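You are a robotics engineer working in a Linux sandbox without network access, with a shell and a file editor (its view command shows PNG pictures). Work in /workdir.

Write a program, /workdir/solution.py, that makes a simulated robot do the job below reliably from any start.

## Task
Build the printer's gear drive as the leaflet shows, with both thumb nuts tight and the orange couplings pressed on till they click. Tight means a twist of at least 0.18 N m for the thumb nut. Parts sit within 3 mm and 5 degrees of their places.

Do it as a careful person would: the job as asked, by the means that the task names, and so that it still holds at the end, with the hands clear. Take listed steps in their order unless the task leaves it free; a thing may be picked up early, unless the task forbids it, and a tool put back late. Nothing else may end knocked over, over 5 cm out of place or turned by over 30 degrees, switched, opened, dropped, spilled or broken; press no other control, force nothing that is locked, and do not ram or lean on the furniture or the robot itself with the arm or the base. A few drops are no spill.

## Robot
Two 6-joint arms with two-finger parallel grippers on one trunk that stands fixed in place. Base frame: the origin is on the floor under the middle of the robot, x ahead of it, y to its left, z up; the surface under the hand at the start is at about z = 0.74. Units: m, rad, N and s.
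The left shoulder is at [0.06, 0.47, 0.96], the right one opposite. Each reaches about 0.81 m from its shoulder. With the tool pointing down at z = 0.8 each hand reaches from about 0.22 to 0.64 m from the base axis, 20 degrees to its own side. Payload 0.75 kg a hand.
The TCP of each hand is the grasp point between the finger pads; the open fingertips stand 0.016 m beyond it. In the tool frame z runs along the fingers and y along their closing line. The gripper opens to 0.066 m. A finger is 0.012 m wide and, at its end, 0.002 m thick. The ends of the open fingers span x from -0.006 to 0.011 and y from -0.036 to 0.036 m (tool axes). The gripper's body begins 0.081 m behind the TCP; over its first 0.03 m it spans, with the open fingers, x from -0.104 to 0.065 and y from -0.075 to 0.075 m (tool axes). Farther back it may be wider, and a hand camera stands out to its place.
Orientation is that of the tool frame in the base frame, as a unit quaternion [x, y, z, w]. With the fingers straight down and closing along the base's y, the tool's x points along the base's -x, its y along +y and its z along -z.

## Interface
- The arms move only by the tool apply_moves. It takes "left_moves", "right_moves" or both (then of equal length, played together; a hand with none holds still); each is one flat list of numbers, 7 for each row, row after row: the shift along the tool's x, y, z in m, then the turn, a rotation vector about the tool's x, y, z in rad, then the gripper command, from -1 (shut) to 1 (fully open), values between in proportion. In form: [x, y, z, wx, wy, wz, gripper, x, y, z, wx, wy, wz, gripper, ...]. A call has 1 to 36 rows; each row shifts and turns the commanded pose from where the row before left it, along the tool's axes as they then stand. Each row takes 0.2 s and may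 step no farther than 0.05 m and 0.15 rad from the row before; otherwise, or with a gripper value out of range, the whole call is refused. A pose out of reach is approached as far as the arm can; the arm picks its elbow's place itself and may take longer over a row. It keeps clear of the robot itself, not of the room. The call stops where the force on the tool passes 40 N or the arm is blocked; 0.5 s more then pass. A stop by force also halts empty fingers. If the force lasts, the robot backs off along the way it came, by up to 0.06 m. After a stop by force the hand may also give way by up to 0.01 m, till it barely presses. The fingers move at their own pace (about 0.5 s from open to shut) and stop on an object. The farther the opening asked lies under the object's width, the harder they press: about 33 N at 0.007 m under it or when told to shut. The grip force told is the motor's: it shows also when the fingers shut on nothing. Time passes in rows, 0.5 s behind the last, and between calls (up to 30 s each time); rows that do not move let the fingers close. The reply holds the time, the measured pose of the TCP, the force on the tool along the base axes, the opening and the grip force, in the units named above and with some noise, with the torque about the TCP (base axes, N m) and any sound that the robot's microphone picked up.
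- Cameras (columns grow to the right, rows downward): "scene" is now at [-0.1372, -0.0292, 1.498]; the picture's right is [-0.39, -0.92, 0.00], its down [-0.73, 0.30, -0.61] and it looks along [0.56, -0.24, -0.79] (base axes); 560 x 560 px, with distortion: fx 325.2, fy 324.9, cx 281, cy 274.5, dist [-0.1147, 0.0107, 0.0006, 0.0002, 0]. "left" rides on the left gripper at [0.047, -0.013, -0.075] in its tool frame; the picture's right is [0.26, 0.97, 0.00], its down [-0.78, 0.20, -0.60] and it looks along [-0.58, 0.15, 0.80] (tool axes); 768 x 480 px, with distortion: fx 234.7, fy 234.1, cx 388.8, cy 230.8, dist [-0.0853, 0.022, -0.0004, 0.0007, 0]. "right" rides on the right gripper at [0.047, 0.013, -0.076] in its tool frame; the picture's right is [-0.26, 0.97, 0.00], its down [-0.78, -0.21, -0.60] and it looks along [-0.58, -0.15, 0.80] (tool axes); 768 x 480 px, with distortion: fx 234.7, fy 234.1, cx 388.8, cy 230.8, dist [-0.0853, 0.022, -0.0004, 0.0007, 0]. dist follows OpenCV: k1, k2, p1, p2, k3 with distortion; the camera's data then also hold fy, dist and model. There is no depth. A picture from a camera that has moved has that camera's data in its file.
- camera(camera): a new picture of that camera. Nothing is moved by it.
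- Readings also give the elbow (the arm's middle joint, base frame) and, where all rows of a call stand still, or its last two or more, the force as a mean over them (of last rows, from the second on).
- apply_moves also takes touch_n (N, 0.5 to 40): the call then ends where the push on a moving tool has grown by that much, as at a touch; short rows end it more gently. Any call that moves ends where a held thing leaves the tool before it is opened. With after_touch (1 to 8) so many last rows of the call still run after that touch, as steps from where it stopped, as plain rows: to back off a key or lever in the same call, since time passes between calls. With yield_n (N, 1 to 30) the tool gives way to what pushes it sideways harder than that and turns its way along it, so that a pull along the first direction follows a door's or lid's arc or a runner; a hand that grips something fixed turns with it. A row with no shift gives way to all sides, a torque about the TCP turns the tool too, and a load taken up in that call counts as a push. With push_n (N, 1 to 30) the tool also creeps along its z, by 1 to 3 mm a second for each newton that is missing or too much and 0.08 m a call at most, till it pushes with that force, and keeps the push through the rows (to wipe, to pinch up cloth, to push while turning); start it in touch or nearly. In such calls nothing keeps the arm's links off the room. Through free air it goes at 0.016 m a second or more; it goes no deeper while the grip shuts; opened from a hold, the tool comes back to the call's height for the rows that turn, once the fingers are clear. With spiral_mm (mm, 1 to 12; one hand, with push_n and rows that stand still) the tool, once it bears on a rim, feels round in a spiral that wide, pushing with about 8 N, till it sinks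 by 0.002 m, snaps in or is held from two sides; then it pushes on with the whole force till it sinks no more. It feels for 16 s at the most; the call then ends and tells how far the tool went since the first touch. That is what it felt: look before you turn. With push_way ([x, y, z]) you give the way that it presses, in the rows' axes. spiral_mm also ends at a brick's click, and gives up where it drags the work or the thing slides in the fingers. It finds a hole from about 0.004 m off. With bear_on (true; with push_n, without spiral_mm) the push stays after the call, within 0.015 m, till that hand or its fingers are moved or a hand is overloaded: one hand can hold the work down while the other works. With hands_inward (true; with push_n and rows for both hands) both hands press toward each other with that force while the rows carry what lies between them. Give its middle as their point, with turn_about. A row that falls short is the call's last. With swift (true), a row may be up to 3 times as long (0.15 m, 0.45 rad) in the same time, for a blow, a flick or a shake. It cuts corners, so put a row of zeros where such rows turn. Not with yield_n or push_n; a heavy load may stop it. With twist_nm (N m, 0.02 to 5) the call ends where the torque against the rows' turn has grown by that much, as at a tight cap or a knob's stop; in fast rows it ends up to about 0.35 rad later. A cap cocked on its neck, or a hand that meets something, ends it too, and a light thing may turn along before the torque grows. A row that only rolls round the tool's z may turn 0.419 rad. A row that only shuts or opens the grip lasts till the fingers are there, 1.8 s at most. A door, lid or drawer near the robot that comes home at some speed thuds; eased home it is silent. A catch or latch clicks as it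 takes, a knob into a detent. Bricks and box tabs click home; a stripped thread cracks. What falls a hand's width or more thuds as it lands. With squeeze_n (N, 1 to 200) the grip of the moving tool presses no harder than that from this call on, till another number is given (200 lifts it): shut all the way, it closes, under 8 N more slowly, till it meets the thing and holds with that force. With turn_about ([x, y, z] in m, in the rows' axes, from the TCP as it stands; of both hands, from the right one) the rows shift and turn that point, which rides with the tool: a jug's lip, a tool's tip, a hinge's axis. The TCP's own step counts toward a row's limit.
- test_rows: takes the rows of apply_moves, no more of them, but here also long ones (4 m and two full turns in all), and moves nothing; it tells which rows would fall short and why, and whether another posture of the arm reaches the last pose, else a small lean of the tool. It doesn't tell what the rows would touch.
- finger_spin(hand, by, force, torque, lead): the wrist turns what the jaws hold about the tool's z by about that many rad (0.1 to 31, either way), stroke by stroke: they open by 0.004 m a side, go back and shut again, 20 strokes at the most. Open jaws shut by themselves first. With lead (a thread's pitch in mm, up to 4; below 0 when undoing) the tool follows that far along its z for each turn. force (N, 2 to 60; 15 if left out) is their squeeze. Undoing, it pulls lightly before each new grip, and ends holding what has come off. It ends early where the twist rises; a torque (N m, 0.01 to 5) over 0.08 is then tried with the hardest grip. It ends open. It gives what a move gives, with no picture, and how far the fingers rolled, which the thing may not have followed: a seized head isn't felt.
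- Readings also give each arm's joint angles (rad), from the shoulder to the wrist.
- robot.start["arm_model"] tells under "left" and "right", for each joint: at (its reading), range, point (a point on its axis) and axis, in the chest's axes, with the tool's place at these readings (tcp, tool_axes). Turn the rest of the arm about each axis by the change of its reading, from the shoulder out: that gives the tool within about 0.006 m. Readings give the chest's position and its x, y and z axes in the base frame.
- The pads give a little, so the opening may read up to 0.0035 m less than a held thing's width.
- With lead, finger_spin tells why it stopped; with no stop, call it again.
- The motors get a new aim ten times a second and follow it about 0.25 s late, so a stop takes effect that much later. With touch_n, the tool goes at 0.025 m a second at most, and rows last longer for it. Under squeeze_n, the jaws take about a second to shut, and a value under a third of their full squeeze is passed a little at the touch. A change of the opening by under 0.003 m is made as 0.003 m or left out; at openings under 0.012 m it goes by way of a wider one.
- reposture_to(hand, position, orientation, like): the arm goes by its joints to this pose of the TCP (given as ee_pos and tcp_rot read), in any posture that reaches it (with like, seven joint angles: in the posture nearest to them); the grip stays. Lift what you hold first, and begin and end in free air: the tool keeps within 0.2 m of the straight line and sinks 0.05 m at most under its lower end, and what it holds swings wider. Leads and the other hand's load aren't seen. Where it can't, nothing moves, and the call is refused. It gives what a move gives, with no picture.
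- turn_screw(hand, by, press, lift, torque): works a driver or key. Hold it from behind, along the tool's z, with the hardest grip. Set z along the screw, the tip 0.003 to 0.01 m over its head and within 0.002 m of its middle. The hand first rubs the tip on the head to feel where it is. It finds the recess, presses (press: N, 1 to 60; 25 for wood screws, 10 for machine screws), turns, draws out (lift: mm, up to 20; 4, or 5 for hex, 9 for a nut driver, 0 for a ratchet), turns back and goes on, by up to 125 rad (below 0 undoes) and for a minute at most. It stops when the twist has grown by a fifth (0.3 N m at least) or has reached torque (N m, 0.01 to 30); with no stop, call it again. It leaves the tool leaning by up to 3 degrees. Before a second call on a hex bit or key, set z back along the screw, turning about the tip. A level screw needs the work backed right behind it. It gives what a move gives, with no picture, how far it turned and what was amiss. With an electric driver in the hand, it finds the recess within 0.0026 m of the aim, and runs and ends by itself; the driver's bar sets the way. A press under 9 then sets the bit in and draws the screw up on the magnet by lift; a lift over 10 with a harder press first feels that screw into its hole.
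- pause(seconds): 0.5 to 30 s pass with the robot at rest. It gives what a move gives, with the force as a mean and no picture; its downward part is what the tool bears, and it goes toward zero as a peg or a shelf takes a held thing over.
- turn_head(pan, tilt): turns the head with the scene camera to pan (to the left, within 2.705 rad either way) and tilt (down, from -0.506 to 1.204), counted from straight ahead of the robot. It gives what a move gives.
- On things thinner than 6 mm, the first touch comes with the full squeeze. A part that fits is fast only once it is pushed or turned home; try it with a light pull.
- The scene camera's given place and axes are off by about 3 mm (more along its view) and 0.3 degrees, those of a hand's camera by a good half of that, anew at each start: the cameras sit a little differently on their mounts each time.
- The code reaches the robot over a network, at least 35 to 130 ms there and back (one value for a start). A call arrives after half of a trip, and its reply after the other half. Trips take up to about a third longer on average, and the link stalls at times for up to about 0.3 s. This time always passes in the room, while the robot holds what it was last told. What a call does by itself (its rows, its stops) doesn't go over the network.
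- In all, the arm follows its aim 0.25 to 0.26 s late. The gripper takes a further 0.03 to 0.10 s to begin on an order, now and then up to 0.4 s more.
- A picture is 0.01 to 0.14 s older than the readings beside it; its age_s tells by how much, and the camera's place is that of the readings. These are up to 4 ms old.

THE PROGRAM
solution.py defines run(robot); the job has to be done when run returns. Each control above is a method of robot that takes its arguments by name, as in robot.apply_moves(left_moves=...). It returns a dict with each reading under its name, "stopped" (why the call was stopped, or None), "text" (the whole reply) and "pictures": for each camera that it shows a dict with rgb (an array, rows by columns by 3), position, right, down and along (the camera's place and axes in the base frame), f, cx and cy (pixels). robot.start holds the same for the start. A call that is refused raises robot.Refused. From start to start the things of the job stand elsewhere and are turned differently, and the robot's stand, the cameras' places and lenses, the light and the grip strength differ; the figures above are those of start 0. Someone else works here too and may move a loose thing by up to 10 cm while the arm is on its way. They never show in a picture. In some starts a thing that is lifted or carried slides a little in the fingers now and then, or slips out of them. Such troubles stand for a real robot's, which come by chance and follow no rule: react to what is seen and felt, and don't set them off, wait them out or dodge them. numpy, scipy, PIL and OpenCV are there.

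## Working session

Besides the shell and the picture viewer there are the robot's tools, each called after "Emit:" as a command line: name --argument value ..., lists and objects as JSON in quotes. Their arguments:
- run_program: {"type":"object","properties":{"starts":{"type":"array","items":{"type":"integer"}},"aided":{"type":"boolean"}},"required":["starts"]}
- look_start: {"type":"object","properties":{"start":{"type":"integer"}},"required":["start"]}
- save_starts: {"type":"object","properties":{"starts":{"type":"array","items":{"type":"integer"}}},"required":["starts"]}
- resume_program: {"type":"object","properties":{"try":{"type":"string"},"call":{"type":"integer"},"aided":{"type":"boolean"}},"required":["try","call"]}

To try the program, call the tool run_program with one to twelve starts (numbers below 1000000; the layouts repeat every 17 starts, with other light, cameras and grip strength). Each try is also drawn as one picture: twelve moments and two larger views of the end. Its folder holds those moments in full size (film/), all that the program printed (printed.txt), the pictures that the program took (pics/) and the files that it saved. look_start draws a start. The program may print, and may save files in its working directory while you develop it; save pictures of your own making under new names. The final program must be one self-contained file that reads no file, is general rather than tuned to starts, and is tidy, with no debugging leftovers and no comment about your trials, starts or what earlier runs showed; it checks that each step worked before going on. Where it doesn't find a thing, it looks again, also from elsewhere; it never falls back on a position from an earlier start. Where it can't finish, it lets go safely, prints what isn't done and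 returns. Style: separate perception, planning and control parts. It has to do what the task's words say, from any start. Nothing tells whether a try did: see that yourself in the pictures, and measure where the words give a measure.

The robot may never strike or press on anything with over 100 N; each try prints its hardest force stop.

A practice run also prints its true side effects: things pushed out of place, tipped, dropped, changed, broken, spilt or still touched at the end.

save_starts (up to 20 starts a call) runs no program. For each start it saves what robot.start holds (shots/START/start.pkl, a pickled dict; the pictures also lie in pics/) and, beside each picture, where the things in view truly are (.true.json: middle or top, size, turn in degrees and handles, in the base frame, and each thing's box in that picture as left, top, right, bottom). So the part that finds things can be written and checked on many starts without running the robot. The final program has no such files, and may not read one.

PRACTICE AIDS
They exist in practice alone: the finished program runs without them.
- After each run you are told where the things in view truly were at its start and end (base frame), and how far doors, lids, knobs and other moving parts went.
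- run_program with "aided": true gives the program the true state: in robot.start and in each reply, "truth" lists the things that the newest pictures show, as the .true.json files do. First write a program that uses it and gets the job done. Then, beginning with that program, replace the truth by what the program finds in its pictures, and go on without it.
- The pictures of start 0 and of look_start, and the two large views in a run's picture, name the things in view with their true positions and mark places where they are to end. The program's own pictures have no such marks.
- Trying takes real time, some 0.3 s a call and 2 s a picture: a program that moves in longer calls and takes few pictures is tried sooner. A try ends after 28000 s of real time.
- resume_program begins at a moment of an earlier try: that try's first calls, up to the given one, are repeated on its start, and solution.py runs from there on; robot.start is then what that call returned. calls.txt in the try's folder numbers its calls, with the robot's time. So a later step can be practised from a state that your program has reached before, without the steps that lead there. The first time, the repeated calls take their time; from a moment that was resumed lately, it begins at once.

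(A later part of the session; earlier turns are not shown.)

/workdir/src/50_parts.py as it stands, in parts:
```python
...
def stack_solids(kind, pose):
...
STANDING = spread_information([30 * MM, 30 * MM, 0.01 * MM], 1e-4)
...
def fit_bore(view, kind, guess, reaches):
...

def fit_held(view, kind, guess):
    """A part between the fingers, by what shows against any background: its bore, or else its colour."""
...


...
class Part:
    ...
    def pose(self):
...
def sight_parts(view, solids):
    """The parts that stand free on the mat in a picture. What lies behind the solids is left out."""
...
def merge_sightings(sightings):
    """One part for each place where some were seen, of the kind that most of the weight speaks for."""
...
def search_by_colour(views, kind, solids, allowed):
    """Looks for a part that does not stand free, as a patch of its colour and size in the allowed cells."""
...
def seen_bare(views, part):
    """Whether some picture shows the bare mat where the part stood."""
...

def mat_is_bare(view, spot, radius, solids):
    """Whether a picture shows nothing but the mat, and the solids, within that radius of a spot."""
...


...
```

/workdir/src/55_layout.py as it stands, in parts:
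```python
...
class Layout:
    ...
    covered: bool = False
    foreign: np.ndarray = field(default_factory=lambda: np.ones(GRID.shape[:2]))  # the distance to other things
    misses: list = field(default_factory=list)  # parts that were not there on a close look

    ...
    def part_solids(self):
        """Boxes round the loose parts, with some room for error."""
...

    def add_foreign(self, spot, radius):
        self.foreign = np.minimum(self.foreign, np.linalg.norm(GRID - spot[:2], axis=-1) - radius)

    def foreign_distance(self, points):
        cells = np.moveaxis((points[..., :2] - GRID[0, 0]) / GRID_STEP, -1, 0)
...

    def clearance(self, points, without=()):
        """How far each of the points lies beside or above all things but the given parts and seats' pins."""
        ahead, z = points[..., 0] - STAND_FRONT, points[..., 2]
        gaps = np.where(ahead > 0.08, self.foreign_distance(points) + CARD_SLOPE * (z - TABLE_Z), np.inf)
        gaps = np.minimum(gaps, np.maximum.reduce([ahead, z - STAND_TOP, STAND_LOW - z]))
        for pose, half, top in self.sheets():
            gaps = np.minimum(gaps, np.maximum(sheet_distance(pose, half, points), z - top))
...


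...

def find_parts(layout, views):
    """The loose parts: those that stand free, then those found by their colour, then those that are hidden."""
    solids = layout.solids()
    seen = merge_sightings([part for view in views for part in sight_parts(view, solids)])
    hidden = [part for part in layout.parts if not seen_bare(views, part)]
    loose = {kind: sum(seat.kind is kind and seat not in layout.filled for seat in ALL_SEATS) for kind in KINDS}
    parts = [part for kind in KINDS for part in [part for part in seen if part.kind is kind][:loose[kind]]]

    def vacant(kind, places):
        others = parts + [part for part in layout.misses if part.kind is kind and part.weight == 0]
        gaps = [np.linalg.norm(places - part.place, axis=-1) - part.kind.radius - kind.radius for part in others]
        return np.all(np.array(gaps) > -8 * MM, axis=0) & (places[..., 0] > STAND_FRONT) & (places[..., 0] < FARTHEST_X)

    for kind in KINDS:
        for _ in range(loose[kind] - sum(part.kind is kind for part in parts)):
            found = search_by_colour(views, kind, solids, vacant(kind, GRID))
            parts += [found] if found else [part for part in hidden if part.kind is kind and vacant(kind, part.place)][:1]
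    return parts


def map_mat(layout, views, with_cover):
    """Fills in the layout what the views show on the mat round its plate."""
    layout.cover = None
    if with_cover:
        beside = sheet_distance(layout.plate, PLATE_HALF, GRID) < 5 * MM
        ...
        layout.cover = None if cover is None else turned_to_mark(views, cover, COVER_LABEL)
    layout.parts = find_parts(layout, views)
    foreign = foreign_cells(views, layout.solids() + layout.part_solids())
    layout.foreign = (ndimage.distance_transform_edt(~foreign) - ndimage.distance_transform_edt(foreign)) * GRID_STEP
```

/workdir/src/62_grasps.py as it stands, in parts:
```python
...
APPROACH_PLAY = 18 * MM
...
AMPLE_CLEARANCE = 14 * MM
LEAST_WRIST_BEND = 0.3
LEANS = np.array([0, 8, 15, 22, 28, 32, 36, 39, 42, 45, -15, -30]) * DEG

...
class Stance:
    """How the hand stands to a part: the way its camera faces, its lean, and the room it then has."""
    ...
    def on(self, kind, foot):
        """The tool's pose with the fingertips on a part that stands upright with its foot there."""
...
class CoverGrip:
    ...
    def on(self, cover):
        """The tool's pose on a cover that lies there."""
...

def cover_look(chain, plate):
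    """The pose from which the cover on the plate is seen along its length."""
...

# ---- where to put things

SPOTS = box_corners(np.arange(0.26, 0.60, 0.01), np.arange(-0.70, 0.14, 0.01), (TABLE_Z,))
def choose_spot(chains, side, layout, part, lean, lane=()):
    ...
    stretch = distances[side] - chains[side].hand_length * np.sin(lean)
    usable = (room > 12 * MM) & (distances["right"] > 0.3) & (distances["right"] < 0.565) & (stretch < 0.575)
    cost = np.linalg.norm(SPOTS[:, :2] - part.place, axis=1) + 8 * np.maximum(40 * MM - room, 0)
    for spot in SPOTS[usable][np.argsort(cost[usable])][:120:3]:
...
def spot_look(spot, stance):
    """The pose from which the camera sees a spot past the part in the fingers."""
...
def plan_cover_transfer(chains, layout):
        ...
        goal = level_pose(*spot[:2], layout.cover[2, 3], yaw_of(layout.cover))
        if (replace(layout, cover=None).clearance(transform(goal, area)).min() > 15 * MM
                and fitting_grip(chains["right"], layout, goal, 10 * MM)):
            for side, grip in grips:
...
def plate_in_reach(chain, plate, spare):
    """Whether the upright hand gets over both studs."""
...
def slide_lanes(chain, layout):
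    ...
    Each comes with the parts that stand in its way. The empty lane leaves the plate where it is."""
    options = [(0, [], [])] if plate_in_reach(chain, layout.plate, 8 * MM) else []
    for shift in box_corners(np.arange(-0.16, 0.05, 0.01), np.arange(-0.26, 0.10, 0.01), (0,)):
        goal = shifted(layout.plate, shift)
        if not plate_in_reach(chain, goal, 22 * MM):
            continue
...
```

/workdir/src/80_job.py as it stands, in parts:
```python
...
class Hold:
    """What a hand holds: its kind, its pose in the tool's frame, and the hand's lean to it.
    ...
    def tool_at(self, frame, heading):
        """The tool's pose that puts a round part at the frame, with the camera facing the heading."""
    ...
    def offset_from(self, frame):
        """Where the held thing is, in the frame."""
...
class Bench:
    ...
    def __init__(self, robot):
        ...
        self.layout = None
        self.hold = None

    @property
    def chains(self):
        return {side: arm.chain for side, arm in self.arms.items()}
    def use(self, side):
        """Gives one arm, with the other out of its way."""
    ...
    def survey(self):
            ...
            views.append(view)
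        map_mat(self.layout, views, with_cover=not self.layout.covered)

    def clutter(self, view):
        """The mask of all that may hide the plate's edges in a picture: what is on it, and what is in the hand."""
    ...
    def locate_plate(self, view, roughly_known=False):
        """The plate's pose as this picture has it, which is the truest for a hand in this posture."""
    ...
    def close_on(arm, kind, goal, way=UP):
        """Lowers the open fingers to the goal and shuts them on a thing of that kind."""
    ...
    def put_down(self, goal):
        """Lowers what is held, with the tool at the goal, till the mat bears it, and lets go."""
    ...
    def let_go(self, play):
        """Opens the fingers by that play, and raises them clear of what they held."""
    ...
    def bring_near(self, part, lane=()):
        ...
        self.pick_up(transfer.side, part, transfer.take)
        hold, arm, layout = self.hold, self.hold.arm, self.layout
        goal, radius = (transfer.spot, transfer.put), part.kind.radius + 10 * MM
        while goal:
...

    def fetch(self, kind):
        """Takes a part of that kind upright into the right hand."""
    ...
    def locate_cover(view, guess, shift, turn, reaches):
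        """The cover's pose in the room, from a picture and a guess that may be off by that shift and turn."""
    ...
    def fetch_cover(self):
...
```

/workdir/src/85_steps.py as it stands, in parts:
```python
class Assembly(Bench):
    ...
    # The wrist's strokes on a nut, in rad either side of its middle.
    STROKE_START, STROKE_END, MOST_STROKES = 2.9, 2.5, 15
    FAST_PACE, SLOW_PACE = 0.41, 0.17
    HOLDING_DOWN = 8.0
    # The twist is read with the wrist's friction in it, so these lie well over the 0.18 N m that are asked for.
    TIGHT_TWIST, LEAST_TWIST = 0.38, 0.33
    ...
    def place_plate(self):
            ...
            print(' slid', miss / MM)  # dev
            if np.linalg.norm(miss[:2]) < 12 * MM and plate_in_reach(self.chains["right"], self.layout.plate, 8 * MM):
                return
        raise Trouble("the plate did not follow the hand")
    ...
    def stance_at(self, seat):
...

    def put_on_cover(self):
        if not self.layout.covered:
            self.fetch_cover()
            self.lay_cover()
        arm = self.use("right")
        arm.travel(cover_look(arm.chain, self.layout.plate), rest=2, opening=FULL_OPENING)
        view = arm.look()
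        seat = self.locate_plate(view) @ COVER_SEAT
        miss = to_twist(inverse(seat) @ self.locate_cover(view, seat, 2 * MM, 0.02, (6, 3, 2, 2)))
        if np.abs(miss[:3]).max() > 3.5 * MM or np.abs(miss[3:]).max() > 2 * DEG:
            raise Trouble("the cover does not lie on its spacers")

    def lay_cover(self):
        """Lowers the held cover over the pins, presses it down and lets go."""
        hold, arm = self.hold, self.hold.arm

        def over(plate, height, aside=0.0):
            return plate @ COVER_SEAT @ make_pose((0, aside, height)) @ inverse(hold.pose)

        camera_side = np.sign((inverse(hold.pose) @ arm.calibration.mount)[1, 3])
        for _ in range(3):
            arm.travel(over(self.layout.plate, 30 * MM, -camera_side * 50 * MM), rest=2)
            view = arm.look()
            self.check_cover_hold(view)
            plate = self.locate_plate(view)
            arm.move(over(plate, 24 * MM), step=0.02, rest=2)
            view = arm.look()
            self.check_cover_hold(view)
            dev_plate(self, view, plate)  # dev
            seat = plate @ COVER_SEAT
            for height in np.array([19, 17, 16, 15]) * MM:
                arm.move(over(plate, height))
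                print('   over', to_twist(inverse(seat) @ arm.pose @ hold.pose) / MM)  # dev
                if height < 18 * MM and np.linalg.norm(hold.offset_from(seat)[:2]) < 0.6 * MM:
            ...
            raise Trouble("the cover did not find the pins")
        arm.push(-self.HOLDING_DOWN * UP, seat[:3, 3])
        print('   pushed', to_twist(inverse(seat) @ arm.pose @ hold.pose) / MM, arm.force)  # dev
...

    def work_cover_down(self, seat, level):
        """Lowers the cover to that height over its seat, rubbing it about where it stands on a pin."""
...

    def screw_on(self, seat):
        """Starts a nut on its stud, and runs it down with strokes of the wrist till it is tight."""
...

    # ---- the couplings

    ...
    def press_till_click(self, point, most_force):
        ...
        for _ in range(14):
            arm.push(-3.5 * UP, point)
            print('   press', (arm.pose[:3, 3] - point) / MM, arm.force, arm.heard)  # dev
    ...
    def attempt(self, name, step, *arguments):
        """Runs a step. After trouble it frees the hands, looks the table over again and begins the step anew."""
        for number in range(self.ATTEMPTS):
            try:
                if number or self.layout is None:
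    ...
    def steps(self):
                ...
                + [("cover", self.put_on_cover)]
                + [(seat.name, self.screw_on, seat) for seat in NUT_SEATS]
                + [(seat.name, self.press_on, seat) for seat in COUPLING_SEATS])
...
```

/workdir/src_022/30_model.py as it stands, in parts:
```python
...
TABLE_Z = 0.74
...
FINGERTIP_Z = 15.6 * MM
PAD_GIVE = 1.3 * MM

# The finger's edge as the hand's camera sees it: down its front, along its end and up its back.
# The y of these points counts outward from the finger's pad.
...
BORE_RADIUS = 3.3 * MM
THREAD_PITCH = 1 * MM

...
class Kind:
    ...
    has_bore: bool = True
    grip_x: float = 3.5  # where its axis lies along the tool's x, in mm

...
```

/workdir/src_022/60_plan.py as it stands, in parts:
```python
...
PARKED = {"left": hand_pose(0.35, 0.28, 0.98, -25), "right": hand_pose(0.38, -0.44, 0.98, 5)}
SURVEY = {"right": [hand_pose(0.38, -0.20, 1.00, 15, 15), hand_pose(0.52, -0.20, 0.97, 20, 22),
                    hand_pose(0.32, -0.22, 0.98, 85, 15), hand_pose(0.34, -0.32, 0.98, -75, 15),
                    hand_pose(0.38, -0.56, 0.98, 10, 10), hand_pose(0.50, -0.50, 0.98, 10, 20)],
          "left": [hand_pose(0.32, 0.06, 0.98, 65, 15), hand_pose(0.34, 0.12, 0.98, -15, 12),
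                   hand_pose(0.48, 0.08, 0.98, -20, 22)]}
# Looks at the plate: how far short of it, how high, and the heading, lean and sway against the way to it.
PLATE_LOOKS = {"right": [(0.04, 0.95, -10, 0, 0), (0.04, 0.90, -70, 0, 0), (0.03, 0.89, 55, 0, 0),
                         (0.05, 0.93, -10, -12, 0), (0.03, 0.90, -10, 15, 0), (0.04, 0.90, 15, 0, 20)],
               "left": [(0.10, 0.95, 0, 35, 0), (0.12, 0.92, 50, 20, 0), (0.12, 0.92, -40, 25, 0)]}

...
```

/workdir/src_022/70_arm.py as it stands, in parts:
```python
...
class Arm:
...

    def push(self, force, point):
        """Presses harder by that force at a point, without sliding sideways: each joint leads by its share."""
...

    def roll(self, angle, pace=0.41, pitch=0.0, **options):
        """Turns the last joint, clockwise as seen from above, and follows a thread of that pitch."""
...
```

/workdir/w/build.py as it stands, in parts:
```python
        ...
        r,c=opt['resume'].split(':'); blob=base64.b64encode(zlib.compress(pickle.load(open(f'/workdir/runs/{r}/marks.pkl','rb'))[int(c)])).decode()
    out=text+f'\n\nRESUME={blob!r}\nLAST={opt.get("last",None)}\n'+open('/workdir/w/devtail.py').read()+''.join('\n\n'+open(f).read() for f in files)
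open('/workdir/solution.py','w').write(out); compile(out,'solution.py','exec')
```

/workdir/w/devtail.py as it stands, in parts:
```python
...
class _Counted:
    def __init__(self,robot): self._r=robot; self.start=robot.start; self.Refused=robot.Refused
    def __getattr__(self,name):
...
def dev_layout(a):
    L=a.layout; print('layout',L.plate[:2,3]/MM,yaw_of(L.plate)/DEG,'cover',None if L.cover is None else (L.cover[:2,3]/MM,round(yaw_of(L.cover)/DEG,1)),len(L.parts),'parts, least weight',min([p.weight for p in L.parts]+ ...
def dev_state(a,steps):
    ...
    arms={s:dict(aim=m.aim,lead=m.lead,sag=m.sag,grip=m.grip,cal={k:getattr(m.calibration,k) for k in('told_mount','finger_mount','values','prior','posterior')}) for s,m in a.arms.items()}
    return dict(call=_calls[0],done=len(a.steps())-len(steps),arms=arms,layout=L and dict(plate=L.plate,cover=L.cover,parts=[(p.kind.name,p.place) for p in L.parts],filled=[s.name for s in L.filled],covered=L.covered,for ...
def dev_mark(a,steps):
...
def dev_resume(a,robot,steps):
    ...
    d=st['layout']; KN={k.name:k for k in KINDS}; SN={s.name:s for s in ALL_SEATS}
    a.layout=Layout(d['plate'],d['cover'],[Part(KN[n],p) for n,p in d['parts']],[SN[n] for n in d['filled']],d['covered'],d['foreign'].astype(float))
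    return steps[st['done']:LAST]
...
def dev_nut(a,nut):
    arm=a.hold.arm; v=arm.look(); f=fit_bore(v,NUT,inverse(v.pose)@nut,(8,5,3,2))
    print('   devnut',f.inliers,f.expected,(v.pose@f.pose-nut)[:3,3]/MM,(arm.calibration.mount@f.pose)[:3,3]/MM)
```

View /workdir/w/a.png

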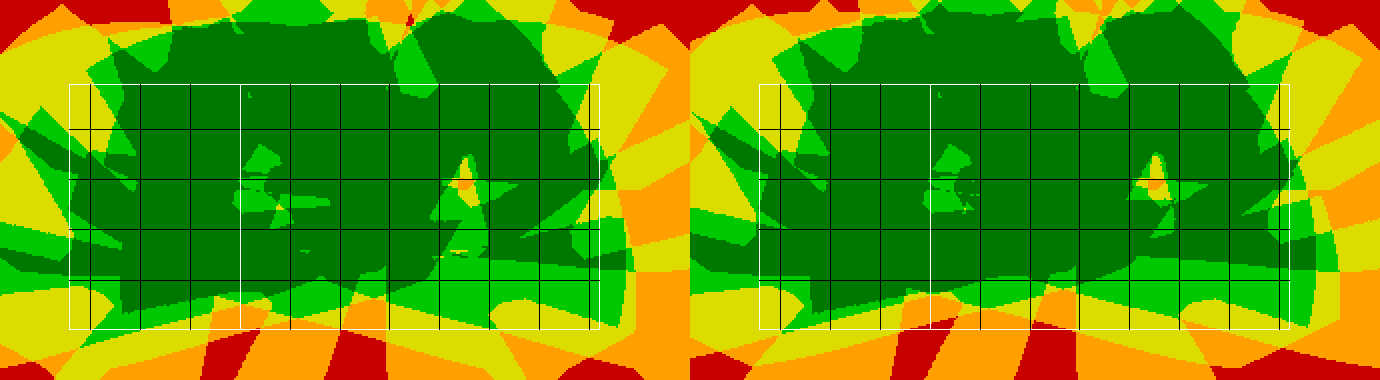

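```bash
cd /workdir; cat > w/ed.py <<'E'
def sub(f,a,b):
    f='/workdir/src/'+f; s=open(f).read(); assert s.count(a)==1,(f,a,s.count(a)); open(f,'w').write(s.replace(a,b))
def between(f,a,b,new):
    f='/workdir/src/'+f; s=open(f).read(); assert s.count(a)==1,(f,a,s.count(a)); i=s.index(a); j=s.index(b,i) if b else len(s); open(f,'w').write(s[:i]+new+s[j:])
E
cd w; python3 - <<'E'
from ed import *
# survey
between('60_plan.py','SURVEY = {','# Looks at the plate','''SURVEY = {"right": [hand_pose(0.38, -0.20, 1.00, 15, 15), hand_pose(0.52, -0.20, 0.97, 20, 22),
                    hand_pose(0.32, -0.22, 0.98, 85, 15), hand_pose(0.30, -0.25, 0.98, 0, -12),
                    hand_pose(0.34, -0.32, 0.98, -75, 15), hand_pose(0.30, -0.55, 0.98, 0, -12),
                    hand_pose(0.38, -0.56, 0.98, 10, 10), hand_pose(0.50, -0.50, 0.98, 10, 20),
                    hand_pose(0.44, -0.40, 0.98, -10, 10)],
          "left": [hand_pose(0.32, 0.06, 0.98, 65, 15), hand_pose(0.34, 0.12, 0.98, -15, 12),
                   hand_pose(0.30, 0.22, 0.98, 0, -12), hand_pose(0.30, 0.02, 0.98, 0, -12),
                   hand_pose(0.48, 0.08, 0.98, -20, 22)]}
''')
# mat extent
between('50_parts.py','def mat_is_bare(',None,'''def mat_is_bare(view, points, solids):
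    """Whether a picture shows nothing but the mat, and the solids, at these points."""
    pixels = view.pixels_of(points)
    covered = view.sample(view.off_mat, pixels[~view.blocked(pixels, view.mask_of(solids, 4))]) > 0.6
    print('   bare', len(pixels), len(covered), covered.sum())  # dev
    return covered.sum() < 6


def bare_cells(views, solids):
    """For each cell of the grid: in how many pictures it is seen, and whether any shows the bare mat there."""
    layers = np.array([from_above(view, view.off_mat, TABLE_Z, view.mask_of(solids, 4)) for view in views])
    return np.isfinite(layers).sum(axis=0), (layers < 0.5).any(axis=0)


def mat_extent(views, solids):
    """The least and the greatest x and y of the mat. It begins at the table's front edge."""
    count, bare = bare_cells(views, solids)
    rows, columns = (np.flatnonzero(bare.sum(axis=axis) > 0.4 * np.maximum((count > 0).sum(axis=axis), 40))
                     for axis in (1, 0))
    if not rows.size or not columns.size:
        raise Trouble("the mat is not in sight")
    return GRID[rows[[0, -1]], columns[[0, -1]]]


def foreign_cells(views, solids):
    """The cells of the grid where something stands that is neither the mat nor one of the solids."""
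    count, bare = bare_cells(views, solids)
    return ndimage.binary_opening((count >= 2) & ~bare, np.ones((5, 5)))
''')
sub('50_parts.py','''def fit_held(view''','''def fit_bush(view, guess):
    """A nut that is roughly known, by the rim of its brass bush."""
    ring = circle(24)
    outline = ring * BUSH_RADIUS + UP * NUT.height, np.cross(UP, ring), ring
    return fit_outline(view, -view.tint[..., 1], lambda pose: outline, guess, STANDING, (16, 8, 3, 2), 0.15, swell=1.0)


def fit_held(view''')
sub('30_model.py','''THREAD_PITCH =''','''BUSH_RADIUS = 4.9 * MM
THREAD_PITCH =''')
sub('55_layout.py','''    foreign: np.ndarray''','''    mat: np.ndarray = None  # its least and greatest x and y
    foreign: np.ndarray''')
between('55_layout.py','    def add_foreign(','    def foreign_distance','''    def on_mat(self, points):
        """How far each of the points lies within the mat's edges."""
        return np.minimum(points[..., :2] - self.mat[0], self.mat[1] - points[..., :2]).min(axis=-1)

''')
sub('55_layout.py','''        ahead, z = points[..., 0] - STAND_FRONT, points[..., 2]
        gaps = np.where(ahead > 0.08, self.foreign_distance(points) + CARD_SLOPE * (z - TABLE_Z), np.inf)
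        gaps = np.minimum(gaps, np.maximum.reduce([ahead, z - STAND_TOP, STAND_LOW - z]))
''','''        z = points[..., 2]
        gaps = np.minimum(self.foreign_distance(points) + CARD_SLOPE * (z - TABLE_Z),
                          np.maximum.reduce([points[..., 0] - STAND_FRONT, z - STAND_TOP, STAND_LOW - z]))
''')
between('55_layout.py','def find_parts(','def map_mat','''def find_parts(layout, views):
    """The loose parts: those that stand free, then known ones that are hidden, then those found by their colour."""
    solids = layout.solids()
    seen = merge_sightings([part for view in views for part in sight_parts(view, solids)])
    seen = [part for part in seen if layout.on_mat(part.place) > -20 * MM]
    hidden = [part for part in layout.parts if part.weight > 0 and part not in layout.misses
              and not seen_bare(views, part)]
    loose = {kind: sum(seat.kind is kind and seat not in layout.filled for seat in ALL_SEATS) for kind in KINDS}
    parts = [part for kind in KINDS for part in [part for part in seen if part.kind is kind][:loose[kind]]]

    def vacant(kind, places):
        others = parts + [part for part in layout.misses if part.kind is kind and part.weight == 0]
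        gaps = [np.linalg.norm(places - part.place, axis=-1) - part.kind.radius - kind.radius for part in others]
        return np.all(np.array(gaps) > -8 * MM, axis=0) & (layout.on_mat(places) > 0) & (places[..., 0] < FARTHEST_X)

    for kind in KINDS:
        for _ in range(loose[kind] - sum(part.kind is kind for part in parts)):
            found = next((part for part in hidden if part.kind is kind and vacant(kind, part.place)), None)
            found = found or search_by_colour(views, kind, solids, vacant(kind, GRID))
            parts += [found] if found else []
    return parts


''')
sub('55_layout.py','''    layout.parts = find_parts(layout, views)
    foreign = foreign_cells(views, layout.solids() + layout.part_solids())
''','''    layout.mat = mat_extent(views, layout.solids())
    layout.parts = find_parts(layout, views)
    foreign = foreign_cells(views, layout.solids() + layout.part_solids()) & (GRID[..., 0] > layout.mat[0, 0] + 12 * MM)
''')
sub('62_grasps.py','''    usable = (room > 12 * MM) & (distances["right"] > 0.3) & (distances["right"] < 0.565) & (stretch < 0.575)
''','''    usable = ((room > 12 * MM) & (layout.on_mat(SPOTS) > part.kind.radius + 4 * MM)
              & (distances["right"] > 0.3) & (distances["right"] < 0.565) & (stretch < 0.575))
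''')
sub('62_grasps.py','''        if (replace(layout, cover=None).clearance(transform(goal, area)).min() > 15 * MM
''','''        taken = transform(goal, area)
        if (min(replace(layout, cover=None).clearance(taken).min(), layout.on_mat(taken).min()) > 15 * MM
''')
sub('62_grasps.py','plate_in_reach(chain, layout.plate, 8 * MM)','plate_in_reach(chain, layout.plate, LEAST_SPARE_REACH)')
sub('62_grasps.py','plate_in_reach(chain, goal, 22 * MM)','plate_in_reach(chain, goal, LEAST_SPARE_REACH + 12 * MM)')
sub('62_grasps.py','LEAST_WRIST_BEND = 0.3\n','LEAST_SPARE_REACH = 14 * MM\nLEAST_WRIST_BEND = 0.3\n')
sub('85_steps.py','''            if np.linalg.norm(miss[:2]) < 12 * MM and plate_in_reach(self.chains["right"], self.layout.plate, 8 * MM):
''','''            in_reach = plate_in_reach(self.chains["right"], self.layout.plate, LEAST_SPARE_REACH)
            if in_reach and np.linalg.norm(miss[:2]) < 12 * MM:
''')
# spot check
between('80_job.py','        hold, arm, layout = self.hold, self.hold.arm, self.layout\n        goal, radius','    def fetch(self','''        if not self.just_mapped:
            self.check_spot(transfer.spot, transfer.put)
        self.put_down(self.hold.tool_at(make_pose(transfer.spot), transfer.put.heading))

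    def check_spot(self, spot, stance):
        """Sees that nothing has come to stand where the held part is to be put."""
        hold, arm, layout = self.hold, self.hold.arm, self.layout
        arm.travel(arm.chain.within_reach(spot_look(spot, stance)), rest=2)
        view = arm.look()
        cells = GRID[(np.linalg.norm(GRID - spot[:2], axis=-1) < hold.kind.radius + 10 * MM)
                     & (layout.on_mat(GRID) > 12 * MM)]
        known = layout.solids() + layout.part_solids() + stack_solids(hold.kind, arm.pose @ hold.pose)
        if not mat_is_bare(view, np.insert(cells, 2, TABLE_Z + 4 * MM, axis=1), known):
            raise Trouble(f"something stands where the {hold.kind.name} was to be put")

''')
sub('80_job.py','''        self.hold = None

    @property''','''        self.hold = None
        self.just_mapped = False

    @property''')
sub('80_job.py','''        map_mat(self.layout, views, with_cover=not self.layout.covered)
''','''        map_mat(self.layout, views, with_cover=not self.layout.covered)
        self.just_mapped = True
''')
sub('85_steps.py','''        for number in range(self.ATTEMPTS):
''','''        self.just_mapped = False
        for number in range(self.ATTEMPTS):
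''')
# push
between('70_arm.py','    def push(self','    def roll(','''    def push(self, point, *forces):
        """Presses at a point by each of these forces in turn, on top of what it does: each joint leads by its share."""
        jacobian = self.told.forward(self.joints)[1]
        start, aims = self.told.solve(self.aim, self.joints), []
        for force in forces:
            torques = jacobian.T @ np.r_[force, np.cross(point - self.pose[:3, 3], force)]
            aims += self._steps((aims or [self.aim])[-1], self.told.pose(start + torques / self.STIFFNESS), 5 * MM)
        self._send(aims)

    def bear_down(self, point, force):
        """Presses down at a point till about that force is felt."""
        for _ in range(8):
            self.push(point, -3 * UP)
            if self.force[2] > force:
                return

''')
sub('85_steps.py','arm.push(-3.5 * UP, point)','arm.push(point, -3.5 * UP)')
# cover
between('85_steps.py','    def put_on_cover(self):','    def lay_cover','''    def put_on_cover(self):
        if not self.layout.covered:
            self.fetch_cover()
            self.lay_cover()
        for number in range(4):
            arm = self.use("right")
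            grip = seated_grip(arm.chain, self.layout.plate)
            arm.travel(arm.chain.within_reach(raised(grip, 75 * MM)), rest=2, opening=FULL_OPENING)
            view = arm.look()
            seat = self.locate_plate(view) @ COVER_SEAT
            miss = to_twist(inverse(seat) @ self.locate_cover(view, seat, 2 * MM, 0.02, (6, 3, 2, 2)))
            lift = miss[2] + abs(miss[4]) * STUDS[1][0] * MM
            if lift < (1.5 * MM if number < 3 else 3 * MM):
                return
            self.close_on(arm, COVER, seated_grip(arm.chain, raised(seat @ inverse(COVER_SEAT), miss[2])))
            self.hold = Hold(arm, COVER, inverse(arm.pose) @ seat, None)
            self.rub_cover_home(seat)
        raise Trouble("the cover does not lie on its spacers")

    def rub_cover_home(self, seat):
        """Presses the cover down while urging it to all sides, lest it stays on the pins' shoulders. Then lets go."""
        arm, middle = self.hold.arm, seat[:3, 3]
        arm.bear_down(middle, self.HOLDING_DOWN)
        print('   loaded', to_twist(inverse(seat) @ arm.pose @ self.hold.pose) / MM, arm.force)  # dev
        for way in circle(8)[[2, 0, 1, 3]] @ seat[:3, :3].T:
            arm.push(middle, self.RUBBING * way, -self.RUBBING * way, 0 * way)
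            print('   rubbed', to_twist(inverse(seat) @ arm.pose @ self.hold.pose) / MM, arm.force)  # dev
            if arm.force[2] < self.HOLDING_DOWN - 2:
                arm.bear_down(middle, self.HOLDING_DOWN)
        arm.ease()
        self.let_go(FULL_OPENING)

''')
between('85_steps.py','        arm.push(-self.HOLDING_DOWN * UP, seat[:3, 3])','    def work_cover_down','''        self.layout.covered, hold.refuge = True, None
        self.rub_cover_home(seat)

''')
sub('85_steps.py','    HOLDING_DOWN = 8.0\n','    HOLDING_DOWN, RUBBING = 8.0, 4.0\n')
between('62_grasps.py','def cover_look(','# ---- where to put things','''def seated_grip(chain, plate):
    """The tool's pose across the cover that lies on this plate."""
    foot = transform(plate @ COVER_SEAT, -UP * COVER_THICKNESS)
    poses = [Stance(yaw_of(plate) + turn, 0).on(COVER, foot) for turn in (0, np.pi)]
    return min(poses, key=lambda pose: abs(chain.posture(pose)[5]))


''')
# nuts
between('85_steps.py','    def screw_on(self','    # ---- the couplings','''    def screw_on_next(self):
        """The left nut comes first: the plate turns a little with the last twist, and that takes its left end away."""
        seats = [seat for seat in NUT_SEATS if seat not in self.layout.filled]
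        self.screw_on(max(seats, key=lambda seat: (self.layout.plate @ seat.pose)[1, 3]))

    def screw_on(self, seat):
        """Starts a nut on its stud, and runs it down with strokes of the wrist till it is tight."""
        arm, plate = self.use("right"), self.left_on(seat)
        if plate is None:
            self.fetch(NUT)
            stud, _ = self.engage(seat, 5 * MM, 1.5 * MM)
            self.hold.refuge = None
            rest = raised(stud, (seat.foot - seat.pin_top) * MM)
            to_go = self.hold.offset_from(rest)[2]
        else:
            rest, to_go = plate @ seat.pose, 2 * MM
            self.close_on(arm, NUT, self.stance_at(seat).on(NUT, rest[:3, 3] + UP * to_go))
            self.hold = Hold(arm, NUT, inverse(arm.pose) @ raised(rest, to_go), None)
            arm.ease()
        for stroke in range(self.MOST_STROKES):
            begin, pace = arm.joints[5], self.FAST_PACE if to_go > 2.5 * MM else self.SLOW_PACE
            resisted = arm.roll(self.STROKE_END - begin, pace, THREAD_PITCH, twist_nm=0.1)
            to_go = max(to_go - (arm.joints[5] - begin) / (2 * np.pi) * THREAD_PITCH, 0)
            print('   stroke', to_go / MM, self.hold.offset_from(rest) / MM, arm.force, arm.twist, arm.opening / MM, bool(resisted))  # dev
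            if resisted or stroke == 0:
                arm.ease()
            self.wind_back()
            if resisted:
                rest = raised(self.locate_nut(raised(rest, to_go)), -to_go)
                self.regrip_nut(raised(rest, to_go), PAD_MIDDLE_X)
                if self.nip_nut():
                    break
                self.wind_back()
            self.regrip_nut(raised(rest, to_go), NUT.grip_x)
        else:
            raise Trouble(f"the {seat.name} did not become tight")
        if to_go > 3 * MM:
            raise Trouble(f"the {seat.name} did not run down its thread")
        self.let_go(APPROACH_PLAY)
        self.confirm(seat)

    def wind_back(self):
        arm = self.hold.arm
        arm.set_opening(NUT.grip_width + APPROACH_PLAY)
        arm.roll(-self.STROKE_START - arm.joints[5])

    def locate_nut(self, guess):
        """The frame of the nut between the open fingers. The light plate wanders while the nut is run down."""
        view = self.hold.arm.look()
        fit = fit_bush(view, inverse(view.pose) @ guess)
        print('   bush', fit.inliers, fit.expected, (view.pose @ fit.pose - guess)[:3, 3] / MM)  # dev
        if fit.support < 0.5:
            raise Trouble("the nut is not on its stud")
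        return view.pose @ fit.pose

    def regrip_nut(self, nut, grip_x):
        """Shuts the fingers on the nut that stands at that frame, with its axis at that x of the tool, in mm."""
        arm = self.hold.arm
        held = np.array([grip_x * MM, 0, FINGERTIP_Z + (NUT.tip_height + 1) * MM])
        for share in ((1, 1, 0.7), (1, 1, 0)):
            miss = nut[:3, 3] - transform(arm.pose, held)
            print('   regrip', miss / MM)  # dev
            if np.abs(miss * share).max() > MM:
                arm.nudge(miss * share)
        dev_nut(self, nut)  # dev
        arm.set_opening(0)
        self.hold.pose = inverse(arm.pose) @ nut
        if abs(arm.opening + PAD_GIVE - NUT.grip_width) > 4 * MM:
            raise Trouble("the nut came off its stud")

    def nip_nut(self):
        """Turns on in small steps while the twist lasts, holding the light plate down. Tells if the nut is tight."""
        arm, twists, tight = self.hold.arm, [], False
        while not tight and len(twists) < 16 and (len(twists) < 5 or max(twists[-2:]) > 0.15):
            arm.roll(0.035)
            twists.append(arm.twist)
            print('   nip', arm.joints[5], arm.twist, arm.opening / MM, arm.force)  # dev
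            tight = sum(twists[-4:]) / 4 > self.TIGHT_TWIST
            if arm.opening + PAD_GIVE < NUT.grip_width - 2.5 * MM:
                break
            if twists[-1] > 0.15 and arm.force[2] < self.HOLDING_DOWN:
                arm.push(arm.pose[:3, 3], -4 * UP)
        arm.ease()
        return tight

''')
sub('85_steps.py','2.9, 2.5, 15','2.9, 2.5, 20')
between('85_steps.py','    # The twist is read with','    def __init__','''    # The twist is read with the wrist's friction in it, so this lies well over the 0.18 N m that are asked for.
    TIGHT_TWIST = 0.31

''')
sub('85_steps.py','[(seat.name, self.screw_on, seat) for seat in NUT_SEATS]','[("left thumb nut", self.screw_on_next), ("right thumb nut", self.screw_on_next)]')
sub('30_model.py','PAD_GIVE = 1.3 * MM\n','PAD_GIVE = 1.3 * MM\nPAD_MIDDLE_X = 3.5  # along the tool\'s x, in mm\n')
sub('30_model.py','grip_x: float = 3.5 ','grip_x: float = PAD_MIDDLE_X ')
s=open('devtail.py').read()
s=s.replace("covered=L.covered,","covered=L.covered,mat=L.mat,").replace("d['covered'],d['foreign']","d['covered'],d.get('mat',np.array([[.245,-.82],[.85,.38]])),d['foreign']").replace("'parts, least weight',min([p.weight for p in L.parts]+[9]))","'parts, least weight',min([p.weight for p in L.parts]+[9]),'mat',L.mat.ravel())")
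s=s.replace("f=fit_bore(v,NUT,inverse(v.pose)@nut,(8,5,3,2))","f=fit_bush(v,inverse(v.pose)@nut)")
open('devtail.py','w').write(s)
E
python3 build.py; cat lm.py | head -40
```

```text
import sys; sys.path.insert(0,'/workdir/w')
from sv import *
def make(n):
    arms,views=load(n); plates=[]
    for s in('right','left'):
        c=arms[s].calibration; k={'right':6,'left':3}[s]
        c.finger_mount,sup=locate_fingers(views[s],c.told_mount,arms[s].opening); c.adopt(c.values)
        plates.append(calibrate(c,views[s][k:]+views[s][:k]))
    allv=views['right']+views['left']
    L=Layout(turned_to_mark(allv,plates[0],PINION),None,[],[]); map_mat(L,allv,True)
    return arms,L
def draw(L,S=300):
    im=np.clip(200+L.foreign*1000,60,255).astype(np.uint8); im[L.foreign<0]=80
    im=cv2.cvtColor(cv2.resize(im[::-1,::-1],None,fx=S*GRID_STEP,fy=S*GRID_STEP),cv2.COLOR_GRAY2BGR)
    px=lambda p:(int((GRID[0,-1,1]-p[1])*S),int((GRID[-1,0,0]-p[0])*S))
    for P,h,t in L.sheets(): cv2.polylines(im,[np.array([px(p) for p in transform(P,[(a*h[0],b*h[1],0) for a,b in((1,1),(1,-1),(-1,-1),(-1,1))])])],True,(0,0,0),1)
    for p,r in L.posts(): cv2.circle(im,px(p),max(1,int(r*S)),(0,0,200),1)
    return im,px
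if __name__=='__main__':
    ims=[]
    for n in range(101,118):
        arms,L=make(n); pickle.dump(({s:a.chain for s,a in arms.items()},L.plate,L.cover,[(p.kind.name,p.place) for p in L.parts],L.foreign),open(f'/workdir/w/lay{n%17}.pkl','wb'))
        im,_=draw(L); cv2.putText(im,str(n%17),(3,14),0,.5,(0,200,0),2); ims.append(im); print(n,len(L.parts),end='; ')
    mont(ims,'/workdir/w/a.png',cols=4)
```

```bash
cd /workdir; ls; ls w; wc -l src/*; cat w/lm.py; cat w/pl.py
```

```text
pics
runs
shots
solution.py
src
src_019
src_022
start0
w
003_start0.fit
003_start0.png
003_start11.fit
003_start11.png
006.pkl
__pycache__
a.png
an1.py
an2.py
b.png
base.py
build.py
cal1.py
cal101.pkl
cal102.pkl
cal103.pkl
cal104.pkl
cal105.pkl
cal106.pkl
cal107.pkl
cal108.pkl
cal109.pkl
cal110.pkl
cal111.pkl
cal112.pkl
cal113.pkl
cal114.pkl
cal115.pkl
cal116.pkl
cal117.pkl
cal2.py
cov.py
cov2.py
cs.py
cs2.py
dev.py
dev0.py
devtail.py
e1.py
e2.py
e20.py
e21.py
e3.py
e4.py
e5.py
e6.py
ed.py
exlib.py
fing.py
fing2.py
fing3.py
fm.py
geo1.py
lay.py
lay0.pkl
lay1.pkl
lay10.pkl
lay11.pkl
lay12.pkl
lay13.pkl
lay14.pkl
lay15.pkl
lay16.pkl
lay2.pkl
lay3.pkl
lay4.pkl
lay5.pkl
lay6.pkl
lay7.pkl
lay8.pkl
lay9.pkl
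leaf.png
lib.py
libd.py
lm.py
m0.png
m1.png
m101.png
m110.png
m2.png
mont.py
o1.txt
o2.txt
off.py
pc.py
pl.py
plot.py
rows101.pkl
rows110.pkl
rr.py
s_017_start0.pkl
s_017_start1.pkl
st.py
sum.py
sv.py
sv2.py
sv3.py
t1.py
t2.py
t3.py
t4.py
t5.py
t6.py
t7.py
truths.pkl
x_cover.py
    22 src/10_head.py
   169 src/20_geometry.py
   130 src/30_model.py
   224 src/40_view.py
    96 src/42_sheets.py
    85 src/45_calibration.py
   250 src/50_parts.py
   113 src/55_layout.py
    33 src/60_plan.py
   261 src/62_grasps.py
   219 src/70_arm.py
   290 src/80_job.py
   417 src/85_steps.py
  2309 total
import sys; sys.path.insert(0,'/workdir/w')
from sv import *
def make(n):
    arms,views=load(n); plates=[]
    for s in('right','left'):
        c=arms[s].calibration; k={'right':6,'left':3}[s]
        c.finger_mount,sup=locate_fingers(views[s],c.told_mount,arms[s].opening); c.adopt(c.values)
        plates.append(calibrate(c,views[s][k:]+views[s][:k]))
    allv=views['right']+views['left']
    L=Layout(turned_to_mark(allv,plates[0],PINION),None,[],[]); map_mat(L,allv,True)
    return arms,L
def draw(L,S=300):
    im=np.clip(200+L.foreign*1000,60,255).astype(np.uint8); im[L.foreign<0]=80
    im=cv2.cvtColor(cv2.resize(im[::-1,::-1],None,fx=S*GRID_STEP,fy=S*GRID_STEP),cv2.COLOR_GRAY2BGR)
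    px=lambda p:(int((GRID[0,-1,1]-p[1])*S),int((GRID[-1,0,0]-p[0])*S))
    for P,h,t in L.sheets(): cv2.polylines(im,[np.array([px(p) for p in transform(P,[(a*h[0],b*h[1],0) for a,b in((1,1),(1,-1),(-1,-1),(-1,1))])])],True,(0,0,0),1)
    for p,r in L.posts(): cv2.circle(im,px(p),max(1,int(r*S)),(0,0,200),1)
    return im,px
if __name__=='__main__':
    ims=[]
    for n in range(101,118):
        arms,L=make(n); pickle.dump(({s:a.chain for s,a in arms.items()},L.plate,L.cover,[(p.kind.name,p.place) for p in L.parts],L.foreign),open(f'/workdir/w/lay{n%17}.pkl','wb'))
        im,_=draw(L); cv2.putText(im,str(n%17),(3,14),0,.5,(0,200,0),2); ims.append(im); print(n,len(L.parts),end='; ')
    mont(ims,'/workdir/w/a.png',cols=4)
import sys; sys.path.insert(0,'/workdir/w')
from lm import *
KN={k.name:k for k in KINDS}
def getlay(k):
    ch,plate,cover,parts,foreign=pickle.load(open(f'/workdir/w/lay{k}.pkl','rb'))
    return ch,Layout(plate,cover,[Part(KN[n],p) for n,p in parts],[],False,foreign)
def sim(k):
    t0=time.time(); ch,L=getlay(k); out=[]; im,px=draw(L)
    def transfer(p,lane=()):
        T=plan_transfer(ch,L,p,lane)
        if T is None: out.append(f'!!{p.kind.name[:5]}{p.place}'); cv2.circle(im,px(p.place),12,(255,0,255),2); return
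        out.append(f'{p.kind.name[:5]}:{T.side[0]}{T.take.lean/DEG:.0f}/{T.take.clearance/MM:.0f}'); cv2.arrowedLine(im,px(p.place),px(T.spot),(255,0,0) if T.side=='left' else (0,160,0),1); p.place=T.spot[:2]
    if 1:
        r=plan_slide(ch,L)
        if r is None: out.append('!!noslide')
        elif r[0]:
            lane,way=r
            for p in way: transfer(p,lane)
            out.append(f'SLIDE{(lane[-1]-L.plate)[:2,3]*100}'); L.plate=lane[-1]
            cv2.polylines(im,[np.array([px(p) for p in transform(L.plate,[(a*.13,b*.055,0) for a,b in((1,1),(1,-1),(-1,-1),(-1,1))])])],True,(0,140,255),1)
    st=[]
    for seat in ALL_SEATS:
        if seat is NUT_SEATS[0]: L.cover=None; L.covered=True
        c=[(p,best_stance(ch['right'],L,p.kind,p.pose[:3,3],[0],[p])) for p in L.parts if p.kind is seat.kind]
        p,s=max(c,key=lambda o:o[1].clearance if o[1] else -1)
        if not has_room(s): transfer(p)
        elif s.clearance<.008: out.append(f'({p.kind.name[:5]} {s.clearance/MM:.0f})')
        s=seat_stance(ch['right'],L,seat); st.append(f'{wrap(s.heading-yaw_of(L.plate)-np.pi/2)/DEG:.0f}/{s.clearance/MM:.0f}' if s else '!!')
        L.parts.remove(p); L.filled.append(seat)
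    print(k,' '.join(out),' '.join(st) if '!!' in st else '',round(time.time()-t0,1)); cv2.putText(im,str(k),(3,14),0,.5,(0,200,0),2); return im
if __name__=='__main__': mont([sim(k) for k in (map(int,sys.argv[1:]) if sys.argv[1:] else range(17))],'/workdir/w/a.png',cols=4)
```

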